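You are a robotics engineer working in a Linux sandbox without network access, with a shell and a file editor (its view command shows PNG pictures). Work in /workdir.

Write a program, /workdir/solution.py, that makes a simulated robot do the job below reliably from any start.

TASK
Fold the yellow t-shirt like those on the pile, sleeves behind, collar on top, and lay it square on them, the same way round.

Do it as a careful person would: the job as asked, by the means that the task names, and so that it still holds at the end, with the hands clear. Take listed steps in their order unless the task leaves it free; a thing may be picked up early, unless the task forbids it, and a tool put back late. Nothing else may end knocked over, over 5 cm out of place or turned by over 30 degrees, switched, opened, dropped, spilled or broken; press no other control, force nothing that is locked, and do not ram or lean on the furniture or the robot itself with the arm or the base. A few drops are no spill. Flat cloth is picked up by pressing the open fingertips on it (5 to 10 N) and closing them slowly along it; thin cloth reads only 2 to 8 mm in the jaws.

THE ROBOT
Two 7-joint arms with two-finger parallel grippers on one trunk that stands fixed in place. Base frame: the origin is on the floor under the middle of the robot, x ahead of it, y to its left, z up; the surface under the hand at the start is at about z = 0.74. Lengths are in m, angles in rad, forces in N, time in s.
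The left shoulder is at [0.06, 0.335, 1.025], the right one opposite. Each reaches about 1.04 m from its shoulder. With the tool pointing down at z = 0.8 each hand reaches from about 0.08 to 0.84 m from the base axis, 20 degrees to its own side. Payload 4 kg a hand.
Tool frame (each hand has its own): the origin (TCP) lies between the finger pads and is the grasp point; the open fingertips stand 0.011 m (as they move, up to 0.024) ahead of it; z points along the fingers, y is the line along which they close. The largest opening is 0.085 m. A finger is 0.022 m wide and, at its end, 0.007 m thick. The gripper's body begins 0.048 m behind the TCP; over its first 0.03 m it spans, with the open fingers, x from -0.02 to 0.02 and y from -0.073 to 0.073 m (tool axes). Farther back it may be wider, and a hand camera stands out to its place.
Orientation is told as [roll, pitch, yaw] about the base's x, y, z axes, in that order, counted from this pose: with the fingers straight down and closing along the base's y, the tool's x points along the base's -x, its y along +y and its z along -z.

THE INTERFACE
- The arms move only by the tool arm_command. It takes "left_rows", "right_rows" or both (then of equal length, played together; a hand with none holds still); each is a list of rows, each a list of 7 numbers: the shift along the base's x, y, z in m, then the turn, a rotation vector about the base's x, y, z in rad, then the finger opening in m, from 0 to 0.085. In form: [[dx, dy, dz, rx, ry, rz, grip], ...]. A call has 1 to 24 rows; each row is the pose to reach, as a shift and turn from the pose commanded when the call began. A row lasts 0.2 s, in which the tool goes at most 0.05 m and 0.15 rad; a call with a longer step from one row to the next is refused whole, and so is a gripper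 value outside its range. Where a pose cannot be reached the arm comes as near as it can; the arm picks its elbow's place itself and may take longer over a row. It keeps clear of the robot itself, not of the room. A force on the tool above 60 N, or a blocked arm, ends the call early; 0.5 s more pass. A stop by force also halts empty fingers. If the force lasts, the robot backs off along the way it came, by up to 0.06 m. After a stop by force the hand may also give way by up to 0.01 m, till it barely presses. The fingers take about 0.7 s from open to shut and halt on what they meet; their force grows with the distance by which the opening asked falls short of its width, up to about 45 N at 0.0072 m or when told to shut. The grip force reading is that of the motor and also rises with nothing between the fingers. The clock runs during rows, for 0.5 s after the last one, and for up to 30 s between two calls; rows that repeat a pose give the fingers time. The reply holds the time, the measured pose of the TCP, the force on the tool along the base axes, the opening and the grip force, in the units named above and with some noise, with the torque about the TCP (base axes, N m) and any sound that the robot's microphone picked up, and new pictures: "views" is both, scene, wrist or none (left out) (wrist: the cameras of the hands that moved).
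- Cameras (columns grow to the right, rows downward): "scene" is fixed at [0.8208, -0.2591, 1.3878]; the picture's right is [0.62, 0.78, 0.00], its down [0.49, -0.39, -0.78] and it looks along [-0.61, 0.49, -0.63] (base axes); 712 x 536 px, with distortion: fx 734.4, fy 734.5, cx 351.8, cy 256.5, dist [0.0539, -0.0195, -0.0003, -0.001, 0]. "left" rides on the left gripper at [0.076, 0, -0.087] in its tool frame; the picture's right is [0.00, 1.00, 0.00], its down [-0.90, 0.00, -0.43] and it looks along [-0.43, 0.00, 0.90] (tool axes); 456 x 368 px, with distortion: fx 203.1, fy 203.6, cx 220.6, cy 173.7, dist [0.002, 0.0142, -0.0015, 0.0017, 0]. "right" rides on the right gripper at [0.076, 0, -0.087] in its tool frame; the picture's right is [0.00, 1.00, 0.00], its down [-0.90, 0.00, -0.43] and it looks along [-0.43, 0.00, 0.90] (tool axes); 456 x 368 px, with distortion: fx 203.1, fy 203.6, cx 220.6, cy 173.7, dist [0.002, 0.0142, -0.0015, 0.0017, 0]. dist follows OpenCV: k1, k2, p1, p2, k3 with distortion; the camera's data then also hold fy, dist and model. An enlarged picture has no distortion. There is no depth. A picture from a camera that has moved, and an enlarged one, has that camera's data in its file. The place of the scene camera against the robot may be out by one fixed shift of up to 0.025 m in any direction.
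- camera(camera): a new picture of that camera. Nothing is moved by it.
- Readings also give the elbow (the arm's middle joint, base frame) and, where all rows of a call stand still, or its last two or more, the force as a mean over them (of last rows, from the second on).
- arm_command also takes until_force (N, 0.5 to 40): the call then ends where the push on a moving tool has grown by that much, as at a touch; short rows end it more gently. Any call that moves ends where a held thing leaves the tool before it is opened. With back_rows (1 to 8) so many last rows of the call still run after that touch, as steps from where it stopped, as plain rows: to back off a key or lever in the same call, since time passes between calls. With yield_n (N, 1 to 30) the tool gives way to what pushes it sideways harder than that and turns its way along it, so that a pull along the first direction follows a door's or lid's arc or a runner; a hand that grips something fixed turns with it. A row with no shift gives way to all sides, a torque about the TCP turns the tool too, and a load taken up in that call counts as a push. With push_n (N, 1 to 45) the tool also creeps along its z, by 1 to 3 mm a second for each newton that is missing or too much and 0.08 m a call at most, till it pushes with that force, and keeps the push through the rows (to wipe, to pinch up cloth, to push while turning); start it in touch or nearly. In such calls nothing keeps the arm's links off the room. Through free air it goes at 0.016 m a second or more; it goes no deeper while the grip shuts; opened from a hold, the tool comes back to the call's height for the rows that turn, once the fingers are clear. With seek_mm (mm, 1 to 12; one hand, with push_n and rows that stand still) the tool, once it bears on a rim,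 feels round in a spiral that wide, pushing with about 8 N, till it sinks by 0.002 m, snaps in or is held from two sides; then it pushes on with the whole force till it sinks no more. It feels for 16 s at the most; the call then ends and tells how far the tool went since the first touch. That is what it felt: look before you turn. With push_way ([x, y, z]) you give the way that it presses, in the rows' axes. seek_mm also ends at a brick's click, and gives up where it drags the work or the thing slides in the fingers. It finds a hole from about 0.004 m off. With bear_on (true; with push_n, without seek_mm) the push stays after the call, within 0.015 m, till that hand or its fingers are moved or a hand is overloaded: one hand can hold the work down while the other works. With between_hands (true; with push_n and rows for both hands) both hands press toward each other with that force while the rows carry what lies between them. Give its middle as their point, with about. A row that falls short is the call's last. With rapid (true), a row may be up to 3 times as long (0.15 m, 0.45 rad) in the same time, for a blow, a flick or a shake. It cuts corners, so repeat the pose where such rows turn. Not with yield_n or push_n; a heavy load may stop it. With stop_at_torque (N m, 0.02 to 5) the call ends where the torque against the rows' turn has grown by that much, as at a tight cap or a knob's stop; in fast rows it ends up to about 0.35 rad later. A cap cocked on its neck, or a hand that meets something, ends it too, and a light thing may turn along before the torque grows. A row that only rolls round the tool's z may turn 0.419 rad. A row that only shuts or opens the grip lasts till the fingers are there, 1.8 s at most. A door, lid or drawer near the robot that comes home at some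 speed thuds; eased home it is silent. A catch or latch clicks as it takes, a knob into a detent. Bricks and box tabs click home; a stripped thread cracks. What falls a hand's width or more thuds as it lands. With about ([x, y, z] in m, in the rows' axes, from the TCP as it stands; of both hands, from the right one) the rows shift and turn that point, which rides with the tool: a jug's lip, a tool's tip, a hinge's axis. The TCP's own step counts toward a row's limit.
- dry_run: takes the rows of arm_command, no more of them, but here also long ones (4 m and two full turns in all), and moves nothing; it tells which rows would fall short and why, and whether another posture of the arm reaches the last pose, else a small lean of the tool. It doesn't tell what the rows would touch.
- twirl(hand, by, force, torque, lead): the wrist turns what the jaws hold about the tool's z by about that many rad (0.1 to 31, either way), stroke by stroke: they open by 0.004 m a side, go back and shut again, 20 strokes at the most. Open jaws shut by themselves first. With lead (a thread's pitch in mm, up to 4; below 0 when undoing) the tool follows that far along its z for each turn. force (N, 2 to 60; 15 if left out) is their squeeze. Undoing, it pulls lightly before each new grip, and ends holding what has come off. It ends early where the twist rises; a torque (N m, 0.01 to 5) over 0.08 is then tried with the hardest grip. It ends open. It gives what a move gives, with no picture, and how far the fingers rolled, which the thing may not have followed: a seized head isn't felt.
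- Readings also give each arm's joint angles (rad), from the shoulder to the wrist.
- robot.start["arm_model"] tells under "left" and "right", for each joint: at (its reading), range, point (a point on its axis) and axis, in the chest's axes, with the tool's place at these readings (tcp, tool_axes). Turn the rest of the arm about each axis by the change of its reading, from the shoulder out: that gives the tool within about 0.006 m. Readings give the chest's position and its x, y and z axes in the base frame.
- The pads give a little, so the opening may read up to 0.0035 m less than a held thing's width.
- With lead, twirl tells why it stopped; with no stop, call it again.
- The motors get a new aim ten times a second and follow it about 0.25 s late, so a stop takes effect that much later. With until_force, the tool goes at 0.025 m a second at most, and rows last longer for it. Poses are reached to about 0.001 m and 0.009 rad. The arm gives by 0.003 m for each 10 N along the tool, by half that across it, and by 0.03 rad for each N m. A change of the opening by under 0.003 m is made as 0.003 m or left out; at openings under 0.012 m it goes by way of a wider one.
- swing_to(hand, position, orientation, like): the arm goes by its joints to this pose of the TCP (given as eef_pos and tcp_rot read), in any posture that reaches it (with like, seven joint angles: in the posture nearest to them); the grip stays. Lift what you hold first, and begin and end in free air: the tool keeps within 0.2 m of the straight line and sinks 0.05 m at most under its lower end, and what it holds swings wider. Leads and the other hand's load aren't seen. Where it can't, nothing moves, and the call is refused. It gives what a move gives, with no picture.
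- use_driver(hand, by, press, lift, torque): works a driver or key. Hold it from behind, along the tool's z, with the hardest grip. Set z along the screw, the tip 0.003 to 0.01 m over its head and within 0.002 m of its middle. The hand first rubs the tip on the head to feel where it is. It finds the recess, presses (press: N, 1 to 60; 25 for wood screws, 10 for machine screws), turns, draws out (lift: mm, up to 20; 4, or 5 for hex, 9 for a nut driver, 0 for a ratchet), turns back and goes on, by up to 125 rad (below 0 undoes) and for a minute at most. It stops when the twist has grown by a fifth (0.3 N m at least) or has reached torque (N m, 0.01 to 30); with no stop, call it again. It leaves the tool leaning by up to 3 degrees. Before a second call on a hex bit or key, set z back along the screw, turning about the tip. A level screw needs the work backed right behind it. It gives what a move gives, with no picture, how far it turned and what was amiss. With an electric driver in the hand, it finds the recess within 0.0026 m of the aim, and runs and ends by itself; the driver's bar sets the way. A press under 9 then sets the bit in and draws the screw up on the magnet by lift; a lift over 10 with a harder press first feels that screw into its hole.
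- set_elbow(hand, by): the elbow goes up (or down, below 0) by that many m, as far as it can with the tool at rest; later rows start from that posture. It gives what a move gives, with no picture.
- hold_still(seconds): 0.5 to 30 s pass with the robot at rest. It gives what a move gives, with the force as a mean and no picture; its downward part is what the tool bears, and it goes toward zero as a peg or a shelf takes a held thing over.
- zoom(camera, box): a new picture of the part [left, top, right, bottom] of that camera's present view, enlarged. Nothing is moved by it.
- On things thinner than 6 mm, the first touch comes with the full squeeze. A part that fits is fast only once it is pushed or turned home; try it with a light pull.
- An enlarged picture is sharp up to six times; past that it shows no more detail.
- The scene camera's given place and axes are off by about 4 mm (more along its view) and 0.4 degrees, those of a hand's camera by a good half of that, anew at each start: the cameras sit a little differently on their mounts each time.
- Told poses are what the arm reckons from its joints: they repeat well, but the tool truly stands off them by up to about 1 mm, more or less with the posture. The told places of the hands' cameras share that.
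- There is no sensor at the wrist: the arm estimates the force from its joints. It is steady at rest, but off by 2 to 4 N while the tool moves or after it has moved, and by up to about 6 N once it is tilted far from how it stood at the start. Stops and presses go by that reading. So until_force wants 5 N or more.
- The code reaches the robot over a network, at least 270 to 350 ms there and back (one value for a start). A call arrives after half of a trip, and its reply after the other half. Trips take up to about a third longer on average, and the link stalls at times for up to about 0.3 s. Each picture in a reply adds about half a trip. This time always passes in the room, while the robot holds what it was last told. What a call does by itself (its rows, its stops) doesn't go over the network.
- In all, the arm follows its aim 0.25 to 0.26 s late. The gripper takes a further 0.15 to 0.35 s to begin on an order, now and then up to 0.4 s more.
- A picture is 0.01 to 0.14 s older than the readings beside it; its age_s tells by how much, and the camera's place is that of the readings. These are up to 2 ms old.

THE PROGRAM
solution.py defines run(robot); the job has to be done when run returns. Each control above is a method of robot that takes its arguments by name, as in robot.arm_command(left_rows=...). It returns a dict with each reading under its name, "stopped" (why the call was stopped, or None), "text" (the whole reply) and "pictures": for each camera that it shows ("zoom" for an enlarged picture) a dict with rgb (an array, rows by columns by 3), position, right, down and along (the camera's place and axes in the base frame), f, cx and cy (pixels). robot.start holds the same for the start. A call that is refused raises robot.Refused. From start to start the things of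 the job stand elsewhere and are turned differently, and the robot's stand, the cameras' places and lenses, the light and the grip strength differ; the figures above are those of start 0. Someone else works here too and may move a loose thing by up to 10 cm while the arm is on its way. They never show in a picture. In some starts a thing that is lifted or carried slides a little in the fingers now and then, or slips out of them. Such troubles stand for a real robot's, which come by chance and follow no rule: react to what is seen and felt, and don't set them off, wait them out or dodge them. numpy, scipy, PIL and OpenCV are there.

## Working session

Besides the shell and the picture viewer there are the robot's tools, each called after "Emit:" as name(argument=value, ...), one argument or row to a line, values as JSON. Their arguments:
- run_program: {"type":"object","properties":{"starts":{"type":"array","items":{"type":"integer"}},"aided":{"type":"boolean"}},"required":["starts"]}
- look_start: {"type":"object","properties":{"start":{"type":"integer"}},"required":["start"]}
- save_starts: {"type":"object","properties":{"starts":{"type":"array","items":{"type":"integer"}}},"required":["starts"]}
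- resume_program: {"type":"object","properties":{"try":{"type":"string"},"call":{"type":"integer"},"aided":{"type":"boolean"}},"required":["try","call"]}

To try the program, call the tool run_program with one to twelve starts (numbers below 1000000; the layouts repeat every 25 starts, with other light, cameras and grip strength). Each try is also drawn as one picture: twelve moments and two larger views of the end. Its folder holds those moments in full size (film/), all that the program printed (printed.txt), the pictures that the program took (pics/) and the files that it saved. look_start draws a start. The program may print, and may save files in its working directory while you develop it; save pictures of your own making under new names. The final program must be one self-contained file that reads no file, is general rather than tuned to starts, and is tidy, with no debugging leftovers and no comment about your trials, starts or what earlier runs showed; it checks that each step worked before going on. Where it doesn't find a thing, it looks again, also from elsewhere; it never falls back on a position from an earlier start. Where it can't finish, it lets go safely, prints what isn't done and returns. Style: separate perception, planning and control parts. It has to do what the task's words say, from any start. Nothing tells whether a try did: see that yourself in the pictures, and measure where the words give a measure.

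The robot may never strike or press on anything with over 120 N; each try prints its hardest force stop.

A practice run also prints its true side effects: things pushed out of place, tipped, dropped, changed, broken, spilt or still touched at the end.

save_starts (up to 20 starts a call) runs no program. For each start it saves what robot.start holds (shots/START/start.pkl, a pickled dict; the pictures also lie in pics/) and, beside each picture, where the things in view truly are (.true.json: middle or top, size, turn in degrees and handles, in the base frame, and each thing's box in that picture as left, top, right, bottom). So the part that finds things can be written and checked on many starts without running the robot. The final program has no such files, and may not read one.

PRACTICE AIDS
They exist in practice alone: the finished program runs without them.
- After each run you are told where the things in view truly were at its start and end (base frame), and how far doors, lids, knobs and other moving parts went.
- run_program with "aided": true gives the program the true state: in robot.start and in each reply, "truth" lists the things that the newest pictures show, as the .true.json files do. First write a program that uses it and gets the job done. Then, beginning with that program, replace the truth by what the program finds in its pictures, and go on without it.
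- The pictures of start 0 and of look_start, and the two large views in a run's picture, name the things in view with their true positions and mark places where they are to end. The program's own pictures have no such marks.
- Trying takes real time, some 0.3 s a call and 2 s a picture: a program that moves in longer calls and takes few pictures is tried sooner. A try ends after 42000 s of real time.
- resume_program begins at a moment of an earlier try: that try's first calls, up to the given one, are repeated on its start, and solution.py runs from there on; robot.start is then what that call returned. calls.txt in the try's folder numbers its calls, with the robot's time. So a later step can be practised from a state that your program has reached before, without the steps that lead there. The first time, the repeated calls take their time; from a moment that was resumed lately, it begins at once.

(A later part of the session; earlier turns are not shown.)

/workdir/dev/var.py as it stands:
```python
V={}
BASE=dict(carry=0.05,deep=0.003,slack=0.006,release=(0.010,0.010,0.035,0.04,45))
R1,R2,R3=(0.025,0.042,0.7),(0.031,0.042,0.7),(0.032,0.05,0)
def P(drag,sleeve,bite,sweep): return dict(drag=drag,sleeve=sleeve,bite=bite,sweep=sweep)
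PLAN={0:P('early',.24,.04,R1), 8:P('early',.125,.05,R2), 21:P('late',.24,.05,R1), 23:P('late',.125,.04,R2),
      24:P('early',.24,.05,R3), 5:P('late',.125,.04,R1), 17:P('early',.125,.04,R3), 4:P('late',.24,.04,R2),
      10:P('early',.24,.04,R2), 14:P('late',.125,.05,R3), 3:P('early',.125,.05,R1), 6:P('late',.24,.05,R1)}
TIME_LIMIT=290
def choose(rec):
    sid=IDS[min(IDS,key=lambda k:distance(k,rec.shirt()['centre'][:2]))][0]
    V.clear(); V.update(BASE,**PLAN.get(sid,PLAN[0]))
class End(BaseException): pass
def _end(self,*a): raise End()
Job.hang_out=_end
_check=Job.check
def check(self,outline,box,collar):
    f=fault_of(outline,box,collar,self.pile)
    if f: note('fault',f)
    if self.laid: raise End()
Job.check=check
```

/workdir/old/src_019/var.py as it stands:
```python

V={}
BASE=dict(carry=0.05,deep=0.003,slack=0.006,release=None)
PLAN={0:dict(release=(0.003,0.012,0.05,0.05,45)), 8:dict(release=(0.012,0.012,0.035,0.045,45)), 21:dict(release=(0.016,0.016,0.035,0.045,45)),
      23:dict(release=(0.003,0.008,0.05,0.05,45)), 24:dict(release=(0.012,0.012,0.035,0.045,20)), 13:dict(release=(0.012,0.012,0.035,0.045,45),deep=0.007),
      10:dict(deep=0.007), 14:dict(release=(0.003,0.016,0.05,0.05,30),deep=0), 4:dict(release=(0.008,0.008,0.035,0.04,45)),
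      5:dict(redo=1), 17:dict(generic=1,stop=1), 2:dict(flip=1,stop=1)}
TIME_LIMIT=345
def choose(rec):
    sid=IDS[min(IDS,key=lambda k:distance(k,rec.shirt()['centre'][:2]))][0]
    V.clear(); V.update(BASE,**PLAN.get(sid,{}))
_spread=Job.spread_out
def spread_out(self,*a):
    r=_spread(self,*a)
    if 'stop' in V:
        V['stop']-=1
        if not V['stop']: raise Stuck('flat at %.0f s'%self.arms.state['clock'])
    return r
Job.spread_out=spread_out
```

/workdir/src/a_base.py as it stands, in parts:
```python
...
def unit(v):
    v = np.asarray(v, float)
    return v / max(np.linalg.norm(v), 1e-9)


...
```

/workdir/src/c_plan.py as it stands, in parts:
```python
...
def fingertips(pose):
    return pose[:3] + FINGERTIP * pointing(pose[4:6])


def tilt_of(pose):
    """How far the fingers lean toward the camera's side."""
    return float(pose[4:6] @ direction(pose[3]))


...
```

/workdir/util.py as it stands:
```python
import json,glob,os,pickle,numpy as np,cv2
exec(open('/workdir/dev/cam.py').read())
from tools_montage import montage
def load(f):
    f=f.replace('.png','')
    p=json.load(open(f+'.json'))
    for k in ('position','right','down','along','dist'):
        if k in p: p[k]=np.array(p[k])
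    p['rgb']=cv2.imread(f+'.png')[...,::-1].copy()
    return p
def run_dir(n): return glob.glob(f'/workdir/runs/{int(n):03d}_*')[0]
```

View /workdir/tmp/b.png

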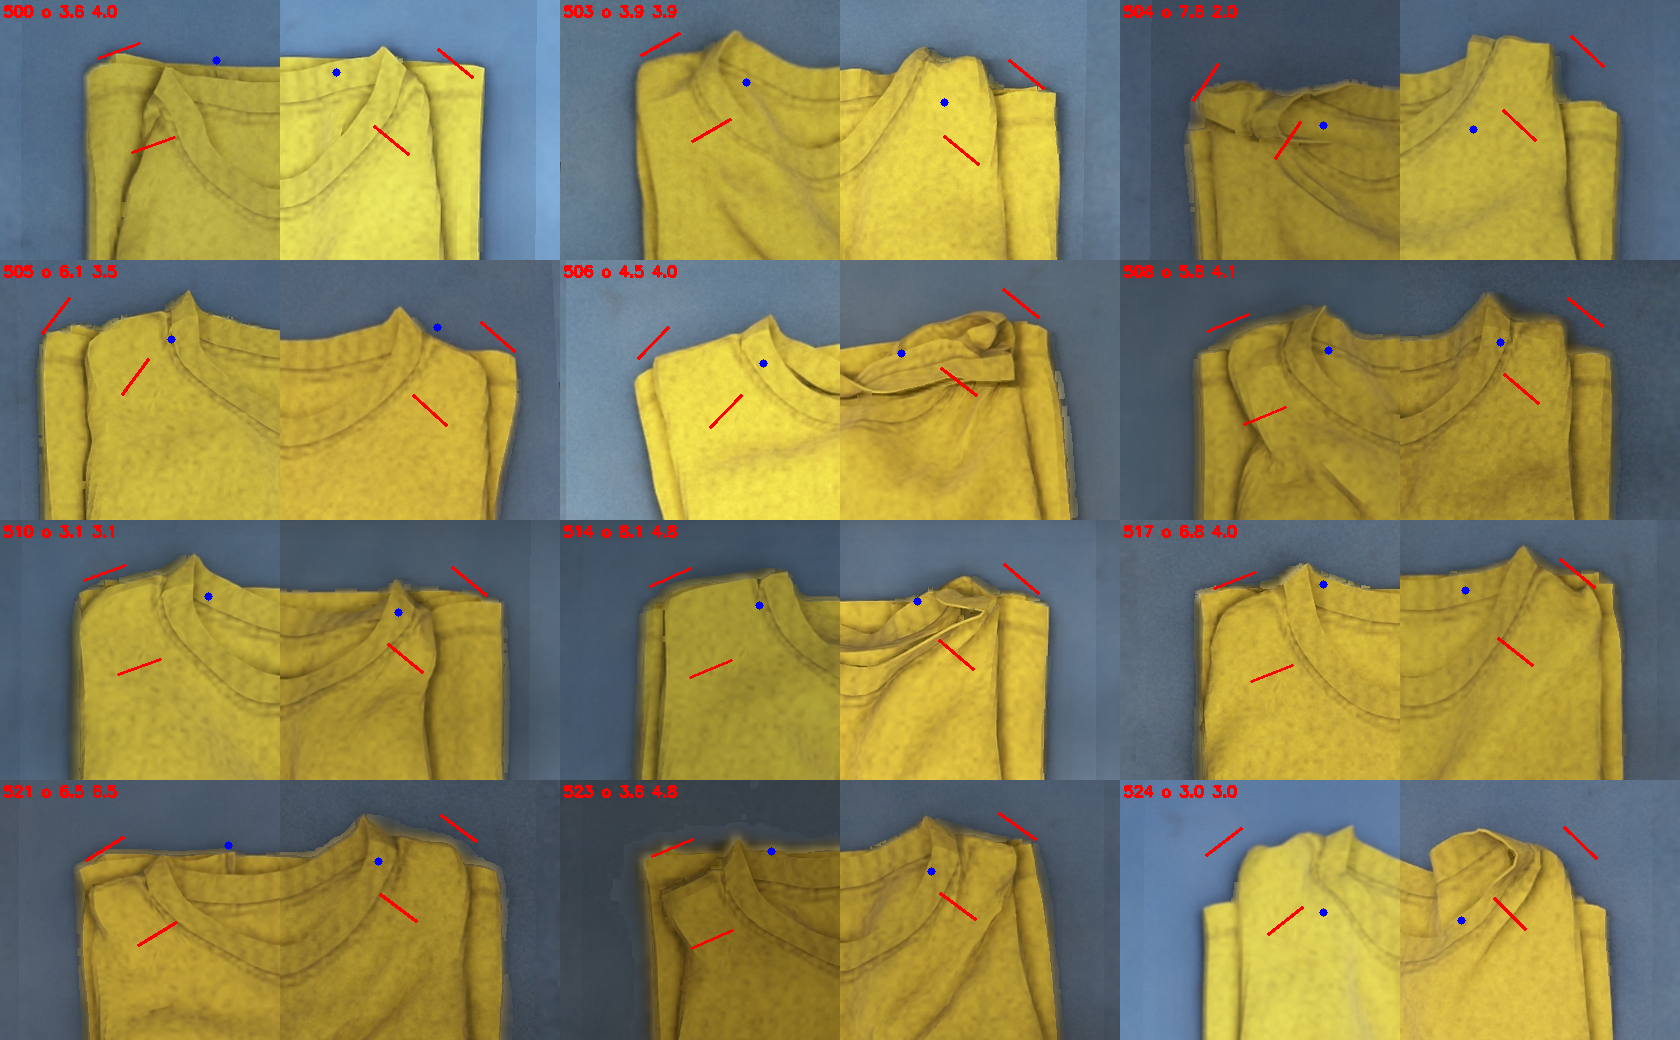

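View /workdir/tmp/a.png

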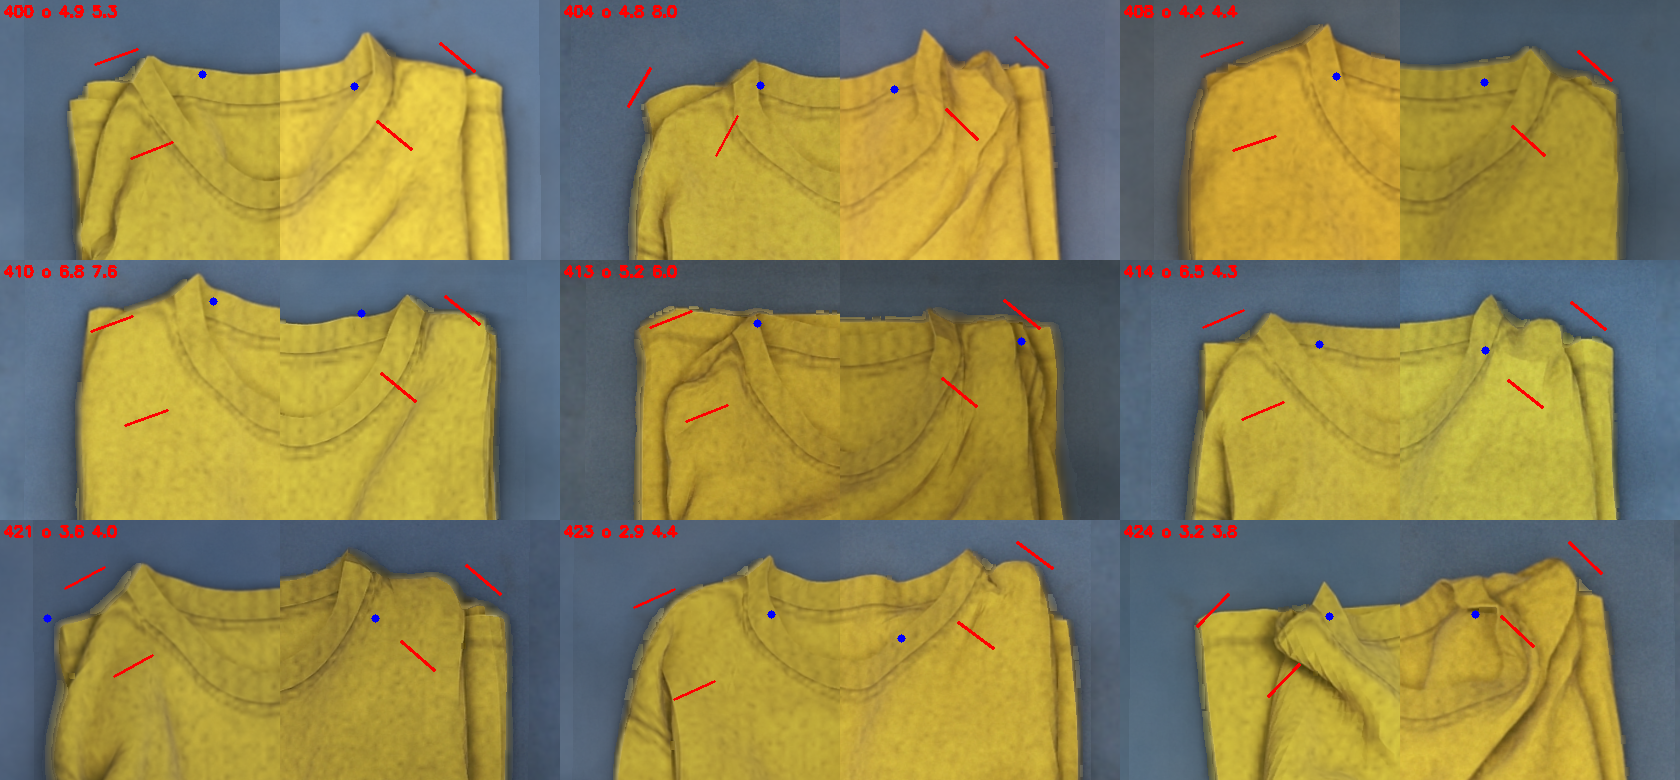

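```bash
cd /workdir; cat > ca.py <<'E'
"""carry pinches: angles, place against the true hem, and where the hem corner ended"""
import glob,pickle,ast,sys,numpy as np,solution as S
for r in sys.argv[1:]:
  for d in sorted(glob.glob(f'runs/{int(r):03d}_*')):
    try: t=open(d+'/log.txt').read(); calls=pickle.load(open(d+'/calls.pkl','rb'))
    except Exception: continue
    if '## stage folded' not in t: continue
    js=[i for i,c in enumerate(calls) if c[4]=='folded' and c[0]=='camera']
    tt=t[t.rindex('## stage folded'):]
    l=[l for l in tt.split('\n') if l.startswith('## grips')]
    if not l or not js: continue
    G=np.array(ast.literal_eval('['+l[0][9:].replace('] [','],[')+']'))
    if len(G)!=2: continue
    j=js[-1]; sh=lambda c:([t for t in c[2].get('truth') or [] if t['name']=='yellow t-shirt'] or [None])[0]
    T=sh(calls[j])
    k=next((i for i in range(j,len(calls)) if calls[i][0]=='arm_command' and calls[i][2]['left_opening']<.02 and calls[i][2]['right_opening']<.02),None)
    if k is None: continue
    E=next((sh(c) for c in calls[k:] if c[0]=='camera' and sh(c)),None)
    if not E: continue
    C=np.array(T['own_corners'][:2]); o=np.argsort(-C[:,1]); N=np.array(E['neck'][:2]); M=np.array(E['centre'][:2]); ax=S.unit(N-M)
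    line=d[5:8]+':%3s'%d.split('start')[1]
    for i,h in enumerate(S.HANDS):
        g=G[i]; c=S.fingertips(g)[:2]; e=np.array(E['own_corners'][o[i]])
        back=(N-e[:2])@ax
        line+=f" | {h[0]} turn {g[3]:4.0f} tilt {S.tilt_of(g):3.0f} bite {g[6]*1000:2.0f} in {(C[o[i],0]-c[0])*1000:3.0f} F {calls[k-1][2][h+'_wrist_force'][2]:4.1f}>{calls[k][2][h+'_wrist_force'][2]:4.1f} o {calls[k][2][h+'_opening']*1000:3.1f}>{calls[k+1][2][h+'_opening']*1000:3.1f} back {back*1000:3.0f}{'*' if back>.06 else ' '}"
    print(line)
E
python ca.py 7 8 9 11 13 15 17 19 21
```

```text
Traceback (most recent call last):
  File "/workdir/ca.py", line 25, in <module>
    line+=f" | {h[0]} turn {g[3]:4.0f} tilt {S.tilt_of(g):3.0f} bite {g[6]*1000:2.0f} in {(C[o[i],0]-c[0])*1000:3.0f} F {calls[k-1][2][h+'_wrist_force'][2]:4.1f}>{calls[k][2][h+'_wrist_force'][2]:4.1f} o {calls[k][2][h+'_opening']*1000:3.1f}>{calls[k+1][2][h+'_opening']*1000:3.1f} back {back*1000:3.0f}{'*' if back>.06 else ' '}"
                                                                      ~^^^
IndexError: index 6 is out of bounds for axis 0 with size 6
```

```bash
cd /workdir; python ca.py 13 15 17 19 21; cat old/src_017/var.py | head -20; ls old
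```

```text
015:200 | l turn  -74 tilt  48 bite 60 in   9 F  9.4>10.6 o 4.3>4.1 back  93* | r turn   46 tilt  33 bite 60 in   8 F  7.2> 8.6 o 4.9>4.9 back -15 
015:203 | l turn  -64 tilt  48 bite 50 in   6 F  8.5>10.0 o 6.4>6.1 back  56  | r turn   39 tilt  33 bite 50 in  20 F  8.4>10.5 o 6.1>4.5 back -24 
015:205 | l turn  -20 tilt  57 bite 50 in -85 F  9.8>11.1 o 2.9>2.9 back  83* | r turn   28 tilt  57 bite 50 in -64 F -0.2>-0.5 o 0.0>0.0 back 171*
015:206 | l turn  -51 tilt  48 bite 45 in  16 F  8.0> 9.5 o 5.9>5.6 back  38  | r turn   43 tilt  39 bite 45 in  21 F  5.3> 6.5 o 3.7>3.1 back 156*
015:208 | l turn  -70 tilt  48 bite 45 in   8 F  3.4> 5.1 o 3.7>3.7 back  64* | r turn   48 tilt  33 bite 45 in  11 F  6.8> 7.2 o 3.7>3.1 back 137*
015:210 | l turn  -69 tilt  48 bite 50 in  13 F  8.1> 9.2 o 3.5>2.3 back 260* | r turn   46 tilt  33 bite 50 in   3 F  5.0> 5.9 o 6.7>6.4 back 162*
015:213 | l turn  -58 tilt  48 bite 50 in -49 F  2.7>-0.3 o 0.0>0.0 back  -5  | r turn   55 tilt  45 bite 50 in -62 F  6.0> 0.4 o 0.0>0.0 back -24 
015:216 | l turn  -40 tilt  51 bite 45 in -77 F  6.9> 6.9 o 5.3>4.3 back  74* | r turn   42 tilt  39 bite 45 in -64 F  6.4> 7.7 o 1.9>1.9 back 154*
015:219 | l turn  -68 tilt  48 bite 60 in -15 F  6.2>10.4 o 4.0>3.6 back 183* | r turn   52 tilt  33 bite 60 in   5 F  6.3>10.9 o 3.2>3.2 back 160*
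015:223 | l turn  -70 tilt  48 bite 60 in   4 F  7.7>10.0 o 4.1>3.6 back  18  | r turn   50 tilt  33 bite 60 in   0 F  7.7>10.8 o 6.8>4.1 back  20 
015:224 | l turn  -53 tilt  48 bite 45 in  32 F  5.1> 7.3 o 4.0>3.5 back  48  | r turn   43 tilt  42 bite 45 in  17 F  5.5> 7.3 o 2.4>2.0 back -24 
017:300 | l turn  -71 tilt  48 bite 40 in   2 F  5.9> 6.7 o 2.1>2.1 back -92  | r turn   49 tilt  33 bite 40 in -11 F  6.6> 8.9 o 2.8>2.4 back   9 
017:303 | l turn  -59 tilt  48 bite 50 in  20 F 10.4>10.4 o 5.2>4.4 back  -7  | r turn   44 tilt  33 bite 50 in  14 F  7.7>10.7 o 5.2>4.8 back  -9 
017:306 | l turn  -53 tilt  48 bite 50 in  10 F  9.5>10.8 o 3.2>3.2 back  -8  | r turn   44 tilt  39 bite 50 in  -2 F  5.4> 7.8 o 3.5>3.5 back  36 
017:313 | l turn  -70 tilt  48 bite 50 in  12 F  4.3> 3.3 o 3.2>2.8 back -13  | r turn   50 tilt  33 bite 50 in   9 F  7.4> 8.9 o 4.4>4.0 back  57 
017:314 | l turn  -67 tilt  48 bite 50 in  10 F  6.4> 6.2 o 3.6>3.6 back   8  | r turn   50 tilt  33 bite 50 in   6 F  6.1> 7.5 o 4.3>4.0 back  16 
017:316 | l turn  -36 tilt  48 bite 50 in  13 F  6.1> 7.2 o 2.8>2.8 back   9  | r turn   49 tilt  33 bite 50 in  -2 F  7.0> 8.1 o 4.8>4.4 back  -5 
017:321 | l turn  -63 tilt  48 bite 40 in   0 F  8.7>10.3 o 4.0>4.0 back  29  | r turn   49 tilt  33 bite 40 in   7 F  6.3> 7.1 o 3.2>3.2 back -75 
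017:323 | l turn  -73 tilt  48 bite 50 in  14 F  6.3> 8.9 o 4.0>4.0 back  18  | r turn   47 tilt  33 bite 50 in   5 F  3.9> 7.0 o 3.1>3.1 back -18 
017:324 | l turn  -46 tilt  51 bite 40 in   8 F  6.3> 6.7 o 3.5>3.5 back  19  | r turn   46 tilt  45 bite 40 in   6 F  6.6> 9.4 o 2.4>2.4 back  57 
019:400 | l turn  -69 tilt  48 bite 50 in  15 F  5.8> 6.2 o 4.9>4.6 back  11  | r turn   51 tilt  33 bite 50 in   5 F  3.4> 8.8 o 5.3>4.9 back  17 
019:404 | l turn  -29 tilt  48 bite 50 in  13 F  7.2> 7.4 o 4.8>4.8 back   8  | r turn   46 tilt  57 bite 50 in  -1 F  9.3>10.1 o 8.0>7.6 back  21 
019:405 | l turn  -30 tilt  48 bite 50 in   7 F  9.1>10.2 o 4.8>4.8 back  16  | r turn   33 tilt  57 bite 50 in  -7 F -0.6>-1.8 o 0.0>24.8 back   8 
019:408 | l turn  -71 tilt  48 bite 50 in  10 F 10.4>10.2 o 4.4>4.0 back  10  | r turn   48 tilt  33 bite 50 in  11 F  4.7> 8.7 o 4.4>4.0 back   9 
019:410 | l turn  -70 tilt  48 bite 50 in  35 F  9.2>13.6 o 6.8>4.8 back  26  | r turn   50 tilt  33 bite 50 in  18 F  4.8> 6.7 o 7.6>6.8 back 168*
019:413 | l turn  -69 tilt  48 bite 50 in  22 F  6.9> 8.6 o 5.2>4.0 back   0  | r turn   51 tilt  33 bite 50 in   6 F  6.4> 9.5 o 6.0>5.2 back   7 
019:414 | l turn  -67 tilt  48 bite 50 in  10 F  7.0> 8.8 o 6.5>5.3 back   9  | r turn   51 tilt  33 bite 50 in   2 F 10.8>11.9 o 4.3>4.0 back  31 
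019:421 | l turn  -61 tilt  48 bite 50 in   2 F  6.0> 7.3 o 3.6>3.2 back   5  | r turn   49 tilt  33 bite 50 in  -0 F  6.0> 6.9 o 4.0>4.0 back  43 
019:423 | l turn  -66 tilt  48 bite 50 in  15 F  7.0> 6.8 o 2.9>2.4 back 107* | r turn   54 tilt  33 bite 50 in -21 F  4.6> 7.4 o 4.4>4.0 back  70*
019:424 | l turn  -45 tilt  48 bite 50 in  14 F  6.3> 6.5 o 3.2>3.2 back -18  | r turn   47 tilt  54 bite 50 in -10 F  7.9> 9.5 o 3.8>3.8 back 166*
021:503 | l turn  -60 tilt  48 bite 50 in   2 F  7.9> 7.3 o 3.9>3.9 back 230* | r turn   50 tilt  33 bite 50 in   5 F  6.4> 8.3 o 3.9>3.6 back  51 
021:504 | l turn  -35 tilt  48 bite 50 in  -7 F  6.7> 6.1 o 7.6>7.3 back 233* | r turn   47 tilt  39 bite 50 in -21 F  6.9> 6.3 o 2.0>2.0 back 157*
021:505 | l turn  -38 tilt  48 bite 50 in   3 F  6.2> 9.1 o 6.1>6.1 back  51  | r turn   47 tilt  54 bite 50 in  23 F  5.3> 8.1 o 3.5>3.5 back 229*
021:506 | l turn  -44 tilt  48 bite 50 in   7 F  4.5> 7.6 o 4.5>4.0 back  47  | r turn   52 tilt  48 bite 50 in  -5 F  9.6> 8.4 o 4.0>3.5 back 216*
021:508 | l turn  -68 tilt  48 bite 50 in  10 F  8.1> 9.9 o 5.6>5.2 back  15  | r turn   50 tilt  33 bite 50 in   4 F  4.9> 7.2 o 4.1>4.1 back  25 
021:510 | l turn  -70 tilt  48 bite 50 in  12 F  6.9> 6.6 o 3.1>3.1 back  10  | r turn   50 tilt  33 bite 50 in   4 F  7.3> 8.8 o 3.1>2.7 back  18 
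021:514 | l turn  -66 tilt  48 bite 50 in   9 F  4.6> 9.1 o 8.1>6.9 back  23  | r turn   50 tilt  33 bite 50 in   8 F  3.5> 6.5 o 4.8>4.5 back  23 
021:517 | l turn  -68 tilt  48 bite 50 in  22 F  5.5> 7.3 o 6.8>3.2 back  45  | r turn   52 tilt  33 bite 50 in  11 F  8.1>10.2 o 4.0>4.0 back 152*
021:521 | l turn  -58 tilt  48 bite 50 in  23 F  7.6> 6.9 o 6.5>6.1 back  17  | r turn   53 tilt  33 bite 50 in   3 F  8.2>11.0 o 6.5>6.1 back 236*
021:523 | l turn  -67 tilt  48 bite 50 in  21 F  3.0> 4.3 o 3.6>3.6 back   9  | r turn   53 tilt  33 bite 50 in  -3 F  5.4> 7.3 o 4.8>4.4 back  42 
021:524 | l turn  -52 tilt  48 bite 50 in -15 F  7.3>10.4 o 3.0>3.0 back 229* | r turn   45 tilt  39 bite 50 in -21 F  7.8> 7.2 o 3.0>3.0 back 155*

V={}
BASE=dict(bite=0.045,iron=0,shake=0,sleeve=0,pat=1,over=-0.002,carry=0.05)
PLAN={3:{}, 6:dict(shake=1), 16:dict(sleeve=15), 13:dict(shake=1,sleeve=15), 14:dict(bite=0.03,iron=1), 21:dict(bite=0.03,iron=1,shake=1,carry=0.04),
      24:dict(bite=0.03,iron=1,sleeve=15,pat=0,carry=0.04), 0:dict(iron=1,shake=1,sleeve=15,carry=0.04), 23:dict(bite=0.03,shake=1,sleeve=15,pat=0),
      4:dict(flip=1,stop=1), 17:dict(generic=1,stop=1), 5:dict(redo=1,stop=2,pat=0)}
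TIME_LIMIT=400
def choose(rec):
    sid=IDS[min(IDS,key=lambda k:distance(k,rec.shirt()['centre'][:2]))][0]
    V.clear(); V.update(BASE,**PLAN.get(sid,{}))
_spread=Job.spread_out
def spread_out(self,first):
    r=_spread(self,first and not V.get('generic'))
    if 'stop' in V:
        V['stop']-=1
        if not V['stop']: raise Stuck('flat at %.0f s'%self.arms.state['clock'])
    return r
Job.spread_out=spread_out
src_011
src_015
src_017
src_019
```

```bash
cd /workdir; for f in dev/e3.py dev/e4.py dev/e5.py dev/e6.py dev/e7.py dev/e8.py dev/job.py; do echo "== $f"; grep -nE '^def |^PLAN|^VAR|^V\b|#' $f | cut -c1-170 | head -40; done
```

```text
== dev/e3.py
2:def view_pose(hand, xy, z=1.24, least=9):
6:def pinch_pose(hand, xy, closing, opening, z=0.742, prefer=None, least=0):
22:def shifted(p, d, grip=None):
27:def pinch(A, P, style):
38:def pair(c, half, z, least=0, grip=0.0):
46:def release(A, away, hands=HANDS):
51:def survey(A, robot, front, yc, zoom=True):
59:def run(robot):
== dev/e4.py
2:def view_pose(hand, xy, z=1.24, least=9, turn=0):
6:def swing(A, hand, p):
15:def pair(c, half, z, least=0, grip=0.0):
23:def radial(h, p, least=0, turn=None):
27:def run(robot):
== dev/e5.py
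165:PLAN = {0: (1, 'two'), 4: (0, 'two'), 24: (1, 'two'), 10: (0, 'two'), 23: (0, 'two'), 2: (1, 'two'),
168:def run(robot):
== dev/e6.py
72:def run(robot):
== dev/e7.py
203:PLAN = {0: (.035, 'plain', 0, .012), 24: (.035, 'iron', 0, .012), 23: (.035, 'sweep', 0, .012),
208:def run(robot):
== dev/e8.py
211:#        sleeve  half fold (turn, inset, opening, v)  sweep z  carry (out, opening)
213:PLAN = {0: (0.18, H1, 0, (0.012, 0.06)), 24: (0.18, H2, 0, (-0.006, 0.045)), 23: (0.18, H3, 0.762, (0.012, 0.06)), 5: (0.18, H0, 0.762, (0.004, 0.05)),
217:def run(robot):
== dev/job.py
```

```bash
cd /workdir; python sv.py 021 'laid' 504 524 505 506 --px 420 --cols 5 --half 0.22; cp tmp/a.png tmp/b.png; python sv.py 021 'folded' --px 380 --cols 4 --half 0.15; ls runs/021_start504/film
```

```text
00_0s.png
01_24s.png
02_39s.png
03_62s.png
04_80s.png
05_101s.png
06_134s.png
07_160s.png
08_195s.png
09_231s.png
10_272s.png
11_304s.png
```

View /workdir/tmp/a.png

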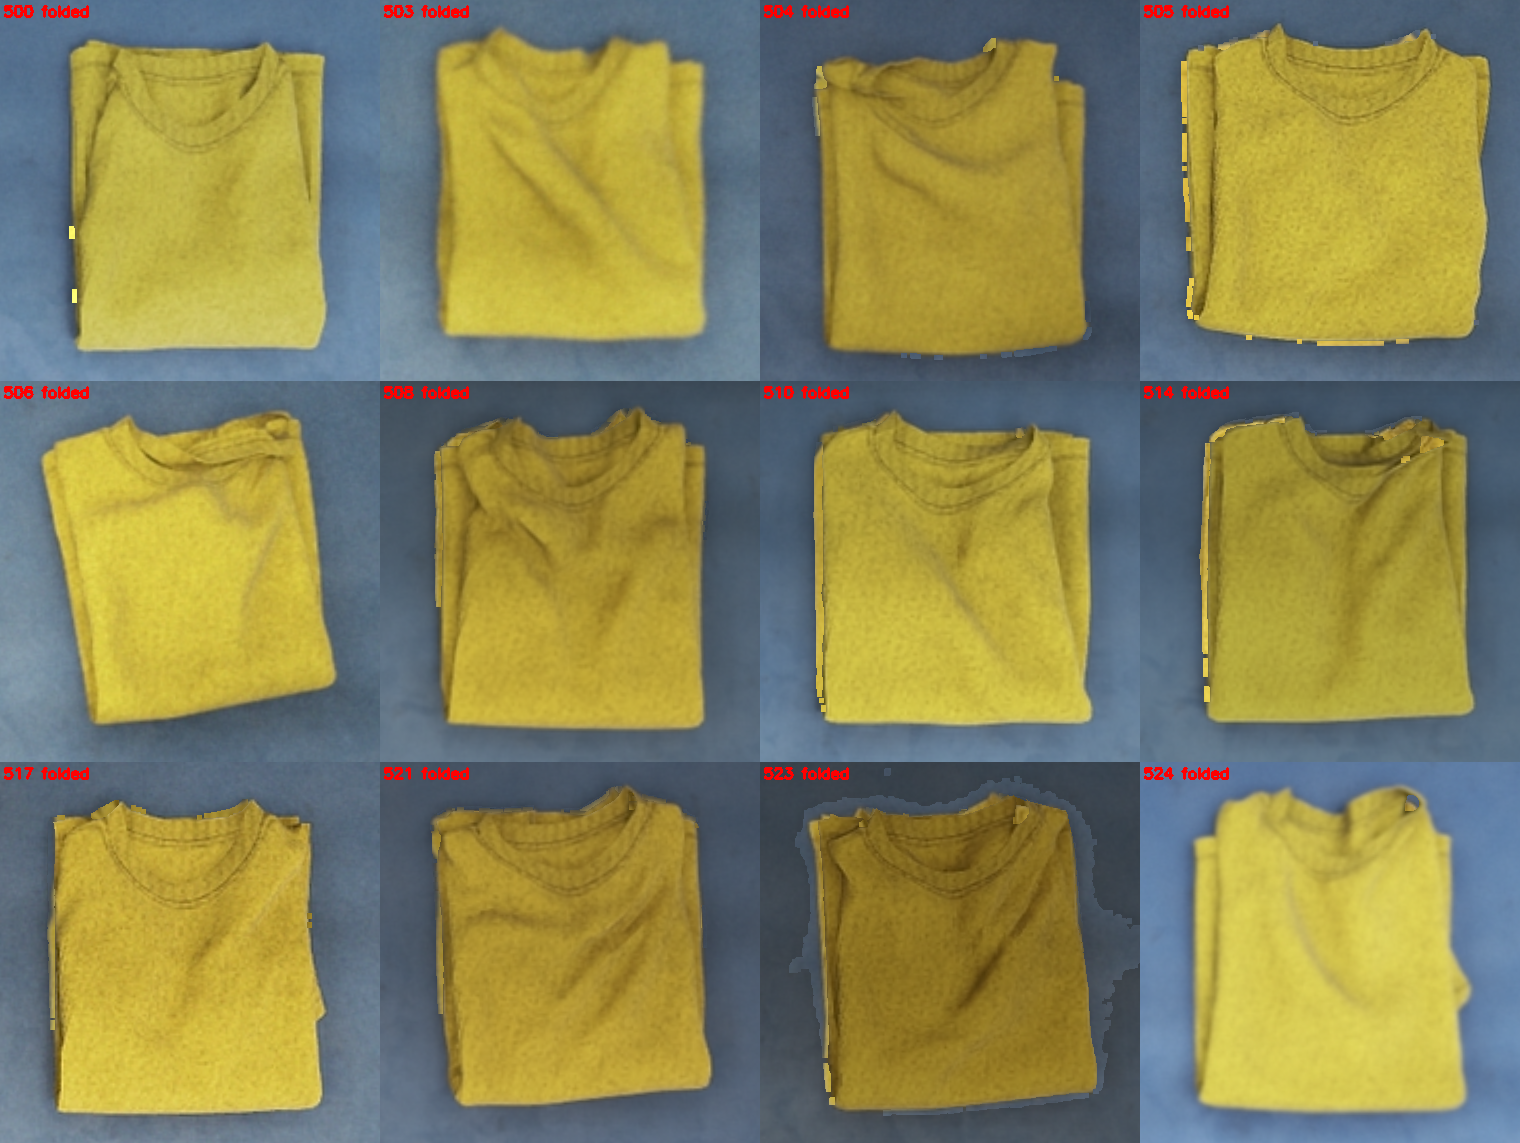

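View /workdir/tmp/b.png

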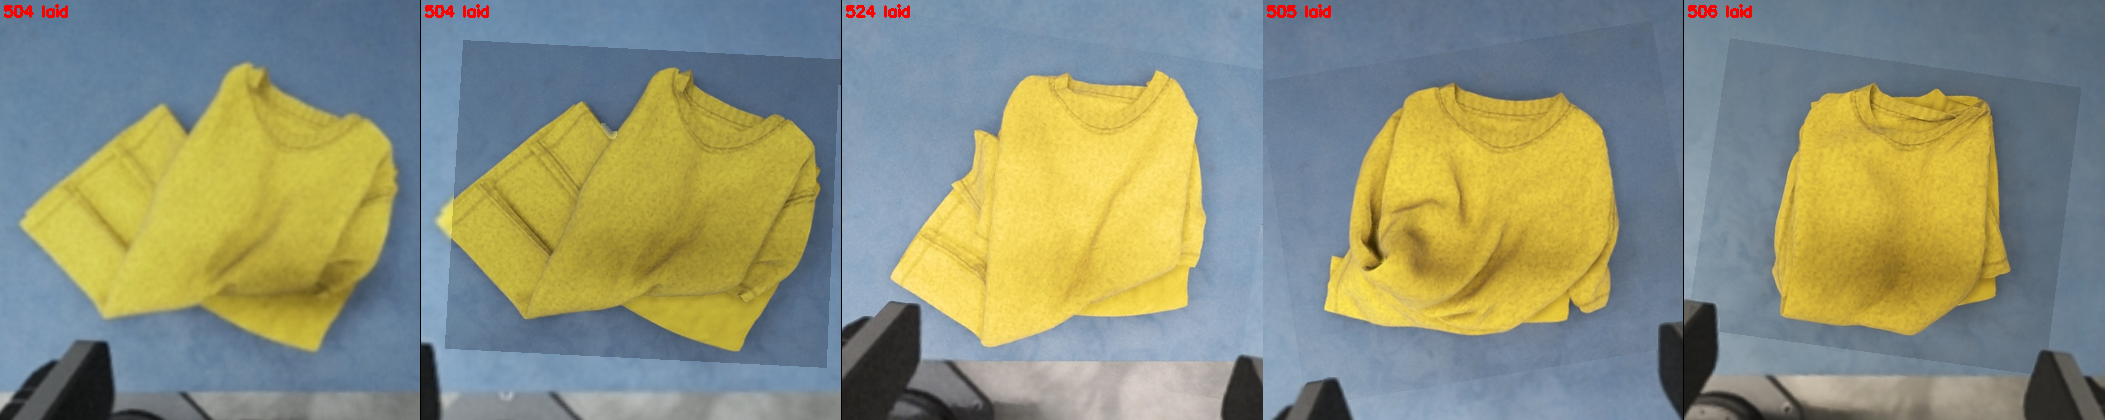

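```bash
cd /workdir; sed -n 95,216p dev/e5.py
```

```text
    def fold_sides(self, shirt, both, bias):
        A = self.arms
        for same, other in (HANDS, HANDS[::-1]):
            side = SIDE[same]
            sleeve, corner = self.side_points(shirt, side, bias)
            if both:
                self.park(other)
                A.move({other: holding(other, shirt.frame.point(0.06, -side * 0.12), 0.90, bearing(other, sleeve), 35, 0.035)})
                self.fold_over(shirt, side, {same: (corner, bearing(same, corner), 0.035), other: (sleeve, bearing(other, sleeve), 0.035)}, [[same], [other]])
                self.park(other)
            else:
                self.park(other)
                self.fold_over(shirt, side, {same: (sleeve, -side * 90, 0.035)})
                self.fold_over(shirt, side, {same: (corner, bearing(same, corner), 0.035)})
            self.look('side ' + same)

    def fold_in_half(self, outline, axis, inset):
        A = self.arms
        box = fit_box(outline, axis); F = box.frame
        u, v = F.local(outline).T
        top, bottom = np.percentile(u[(abs(v) < 0.08) & (u < 0)], 10), np.median(u[(abs(v) < 0.09) & (u > 0)])
        note('strip', box.length, box.width, box.fill, bottom - top)
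        grips, ends = {}, {}
        for hand in HANDS:
            side = SIDE[hand] * (box.width / 2 - 0.02)
            start = np.median(u[(abs(v - side) < 0.008) & (u < 0)]) + inset
            grips[hand] = pinching(hand, F.point(start, side), TABLE_Z + 0.001, F.heading - SIDE[hand] * 35, 15, 0.04)
            ends[hand] = holding(hand, F.point(top + bottom - start, side), 0.772, F.heading - SIDE[hand] * 25, 24)
        self.take(grips)
        A.move(*arc(grips, ends, {hand: 0.15 for hand in HANDS}, 0.772))
        A.let_go(HANDS, F.axis * 0.03)

    def look_at_pile(self, label):
        A = self.arms; F = self.pile.frame
        note('stage', label)
        way = {'right': viewing('right', F.point(-0.08, 0.02), 1.12, 24, F.heading)}
        if not A.move(way): A.move(way)
        picture = A.photo('right'); self.robot.zoom(camera='right', box=[110, 50, 330, 228])
        return min(outlines(cloth_mask([picture], 0.777)), key=lambda o: distance(centre(o), F.origin))

    def carry(self, box, drag, top=0.781):
        A = self.arms; F = box.frame; P = self.pile.frame
        half = box.width / 2 - 0.02
        hang = box.length - 0.015
        turns = {'left': -50, 'right': 15}; tilts = {'left': 33, 'right': 15}
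        grips = {hand: pinching(hand, F.point(-box.length / 2 + 0.018, SIDE[hand] * half), TABLE_Z + 0.004, F.heading + turns[hand], tilts[hand], 0.045) for hand in HANDS}
        end = -box.length / 2 + 0.018
        path = [(end + hang + drag, top + hang + 0.015), (end + hang * 0.5 + drag * 0.7, top + hang * 0.5 + 0.015), (end + 0.015, top + 0.04), (end, top + 0.022)]
        offset = next(s for s in np.arange(0, 0.4, 0.005) if all(distance(at(P.point(u, half + s), z), SHOULDER['left']) < REACH for u, z in path))
        def pair(F, u, v, z):
            return {hand: holding(hand, F.point(u, v + SIDE[hand] * (half - 0.006)), z, F.heading + turns[hand] - (25 if hand == 'right' and F is P else 0), tilts[hand]) for hand in HANDS}
        self.take(grips)
        A.move(pair(F, end + 0.04, 0, 0.83), pair(F, end + 0.13, 0, 0.96), pair(F, end + 0.13, 0, top + hang + 0.05))
        self.robot.camera(camera='scene')
        A.move(pair(P, path[0][0] - 0.05, offset + 0.03, top + hang + 0.05), pair(P, path[0][0], offset, top + hang + 0.04))
        A.move(*(pair(P, u, offset, z) for u, z in path), step=0.04)
        A.let_go(HANDS, -P.axis * 0.015)
        self.park('left')
        return offset

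    def slide(self, xy, z, shift, lift, turn, spin=0):
        A = self.arms
        grip = pinching('right', xy, z, turn, 0, 0.05)
        self.take({'right': grip})
        A.move({'right': holding('right', xy + unit(shift) * 0.01, z + 0.012, *grip[3:5])},
               {'right': holding('right', xy + shift - unit(shift) * 0.01, lift, grip[3] + spin, grip[4])}, {'right': holding('right', xy + shift, lift - 0.005, grip[3] + spin, grip[4])}, step=0.025)
        A.let_go(['right'], unit(shift) * 0.01)


PLAN = {0: (1, 'two'), 4: (0, 'two'), 24: (1, 'two'), 10: (0, 'two'), 23: (0, 'two'), 2: (1, 'two'),
        1: (1, 'two'), 13: (0, 'two'), 3: (1, 'two'), 9: (0, 'hang'), 12: (1, 'hang'), 19: (0, 'drag')}

def run(robot):
    sid = IDS[tuple(robot.shirt()['centre'][:2])][0]
    both, how = PLAN[sid]; k = list(PLAN).index(sid)
    J = Job(robot); A = J.arms
    J.survey()
    outline = J.look('heap', spread=0.14)
    J.open_out(outline, -33)
    outline = J.look('opened', [J.near_x + 0.2, J.y])
    edges = straight_edges(outline)
    if not edges or edges[0].flaw > 0.05:
        print('no hem'); return
    J.spread_by_hem(edges[0], 0.025 if J.hem_x < 0.86 else 0.07)
    outline = J.look('spread', [J.hem_x - 0.25, J.y])
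    shirt = measure_spread(outline, straight_edges(outline)[0])
    print('spread', round(shirt.length, 3), round(shirt.width, 3), end=' ')
    if shirt.length < 0.41 or not 0.29 < shirt.width < 0.38: return
    J.fold_sides(shirt, both, [0.25, -0.3][k // 2 % 2])
    J.fold_in_half(J.look('strip'), shirt.frame.axis, 0.012)
    box = fit_box(J.look('folded', z=0.75), shirt.frame.axis); F = box.frame; P = J.pile.frame
    print('folded', round(box.length, 3), round(box.width, 3), round(box.fill, 2), end=' ')
    J.pile = fit_box(J.look_at_pile('pile'), (1, 0)); P = J.pile.frame
    if how == 'two':
        offset = J.carry(box, [0.0, 0.025][k % 2])
        print('offset', round(offset, 3))
        J.look_at_pile('laid')
        if offset > 0.01:
            J.slide(P.point(0, offset - box.width / 2 + 0.02), 0.783 if offset < 0.18 else 0.744, -P.left * offset, 0.80, P.heading - 90)
            J.look_at_pile('slid')
    elif how == 'hang':
        J.park('left')
        end = -box.length / 2 + 0.018; hang = box.length - 0.015
        J.take({'right': pinching('right', F.point(end, 0), 0.744, F.heading + (0 if sid == 9 else 90), 0, 0.05)})
        t = A.pose('right')[3] - F.heading
        A.move({'right': holding('right', F.point(end + 0.04, 0), 0.83, F.heading + t)}, {'right': holding('right', F.point(end + 0.12, 0), 1.06, F.heading + t)})
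        robot.camera(camera='scene')
        A.move(*({'right': holding('right', P.point(u, 0), z, P.heading + t)} for u, z in ((end + hang + 0.03, 1.06), (end + hang + 0.03, 0.79 + hang), (end + 0.02, 0.82), (end, 0.803))))
        A.let_go(['right'], -P.axis * 0.015)
        J.look_at_pile('laid')
    else:
        J.park('left')
        xy = F.point(0, -box.width / 2 + 0.02)
        stop = P.point(0, 0.15)
        J.slide(xy, 0.744, stop - xy, 0.757, F.heading - 90, P.heading - F.heading)
        J.look_at_pile('dragged')
        grip = pinching('right', stop, 0.744, P.heading - 90, 0, 0.05)
        J.take({'right': grip})
        A.move(*({'right': holding('right', P.point(0, v), z, P.heading - 90)} for v, z in ((0.15, 0.81), (0.10, 0.84), (-0.02, 0.82), (-0.085, 0.80))), step=0.03)
        A.let_go(['right'], -P.left * 0.01)
        J.look_at_pile('laid')
```

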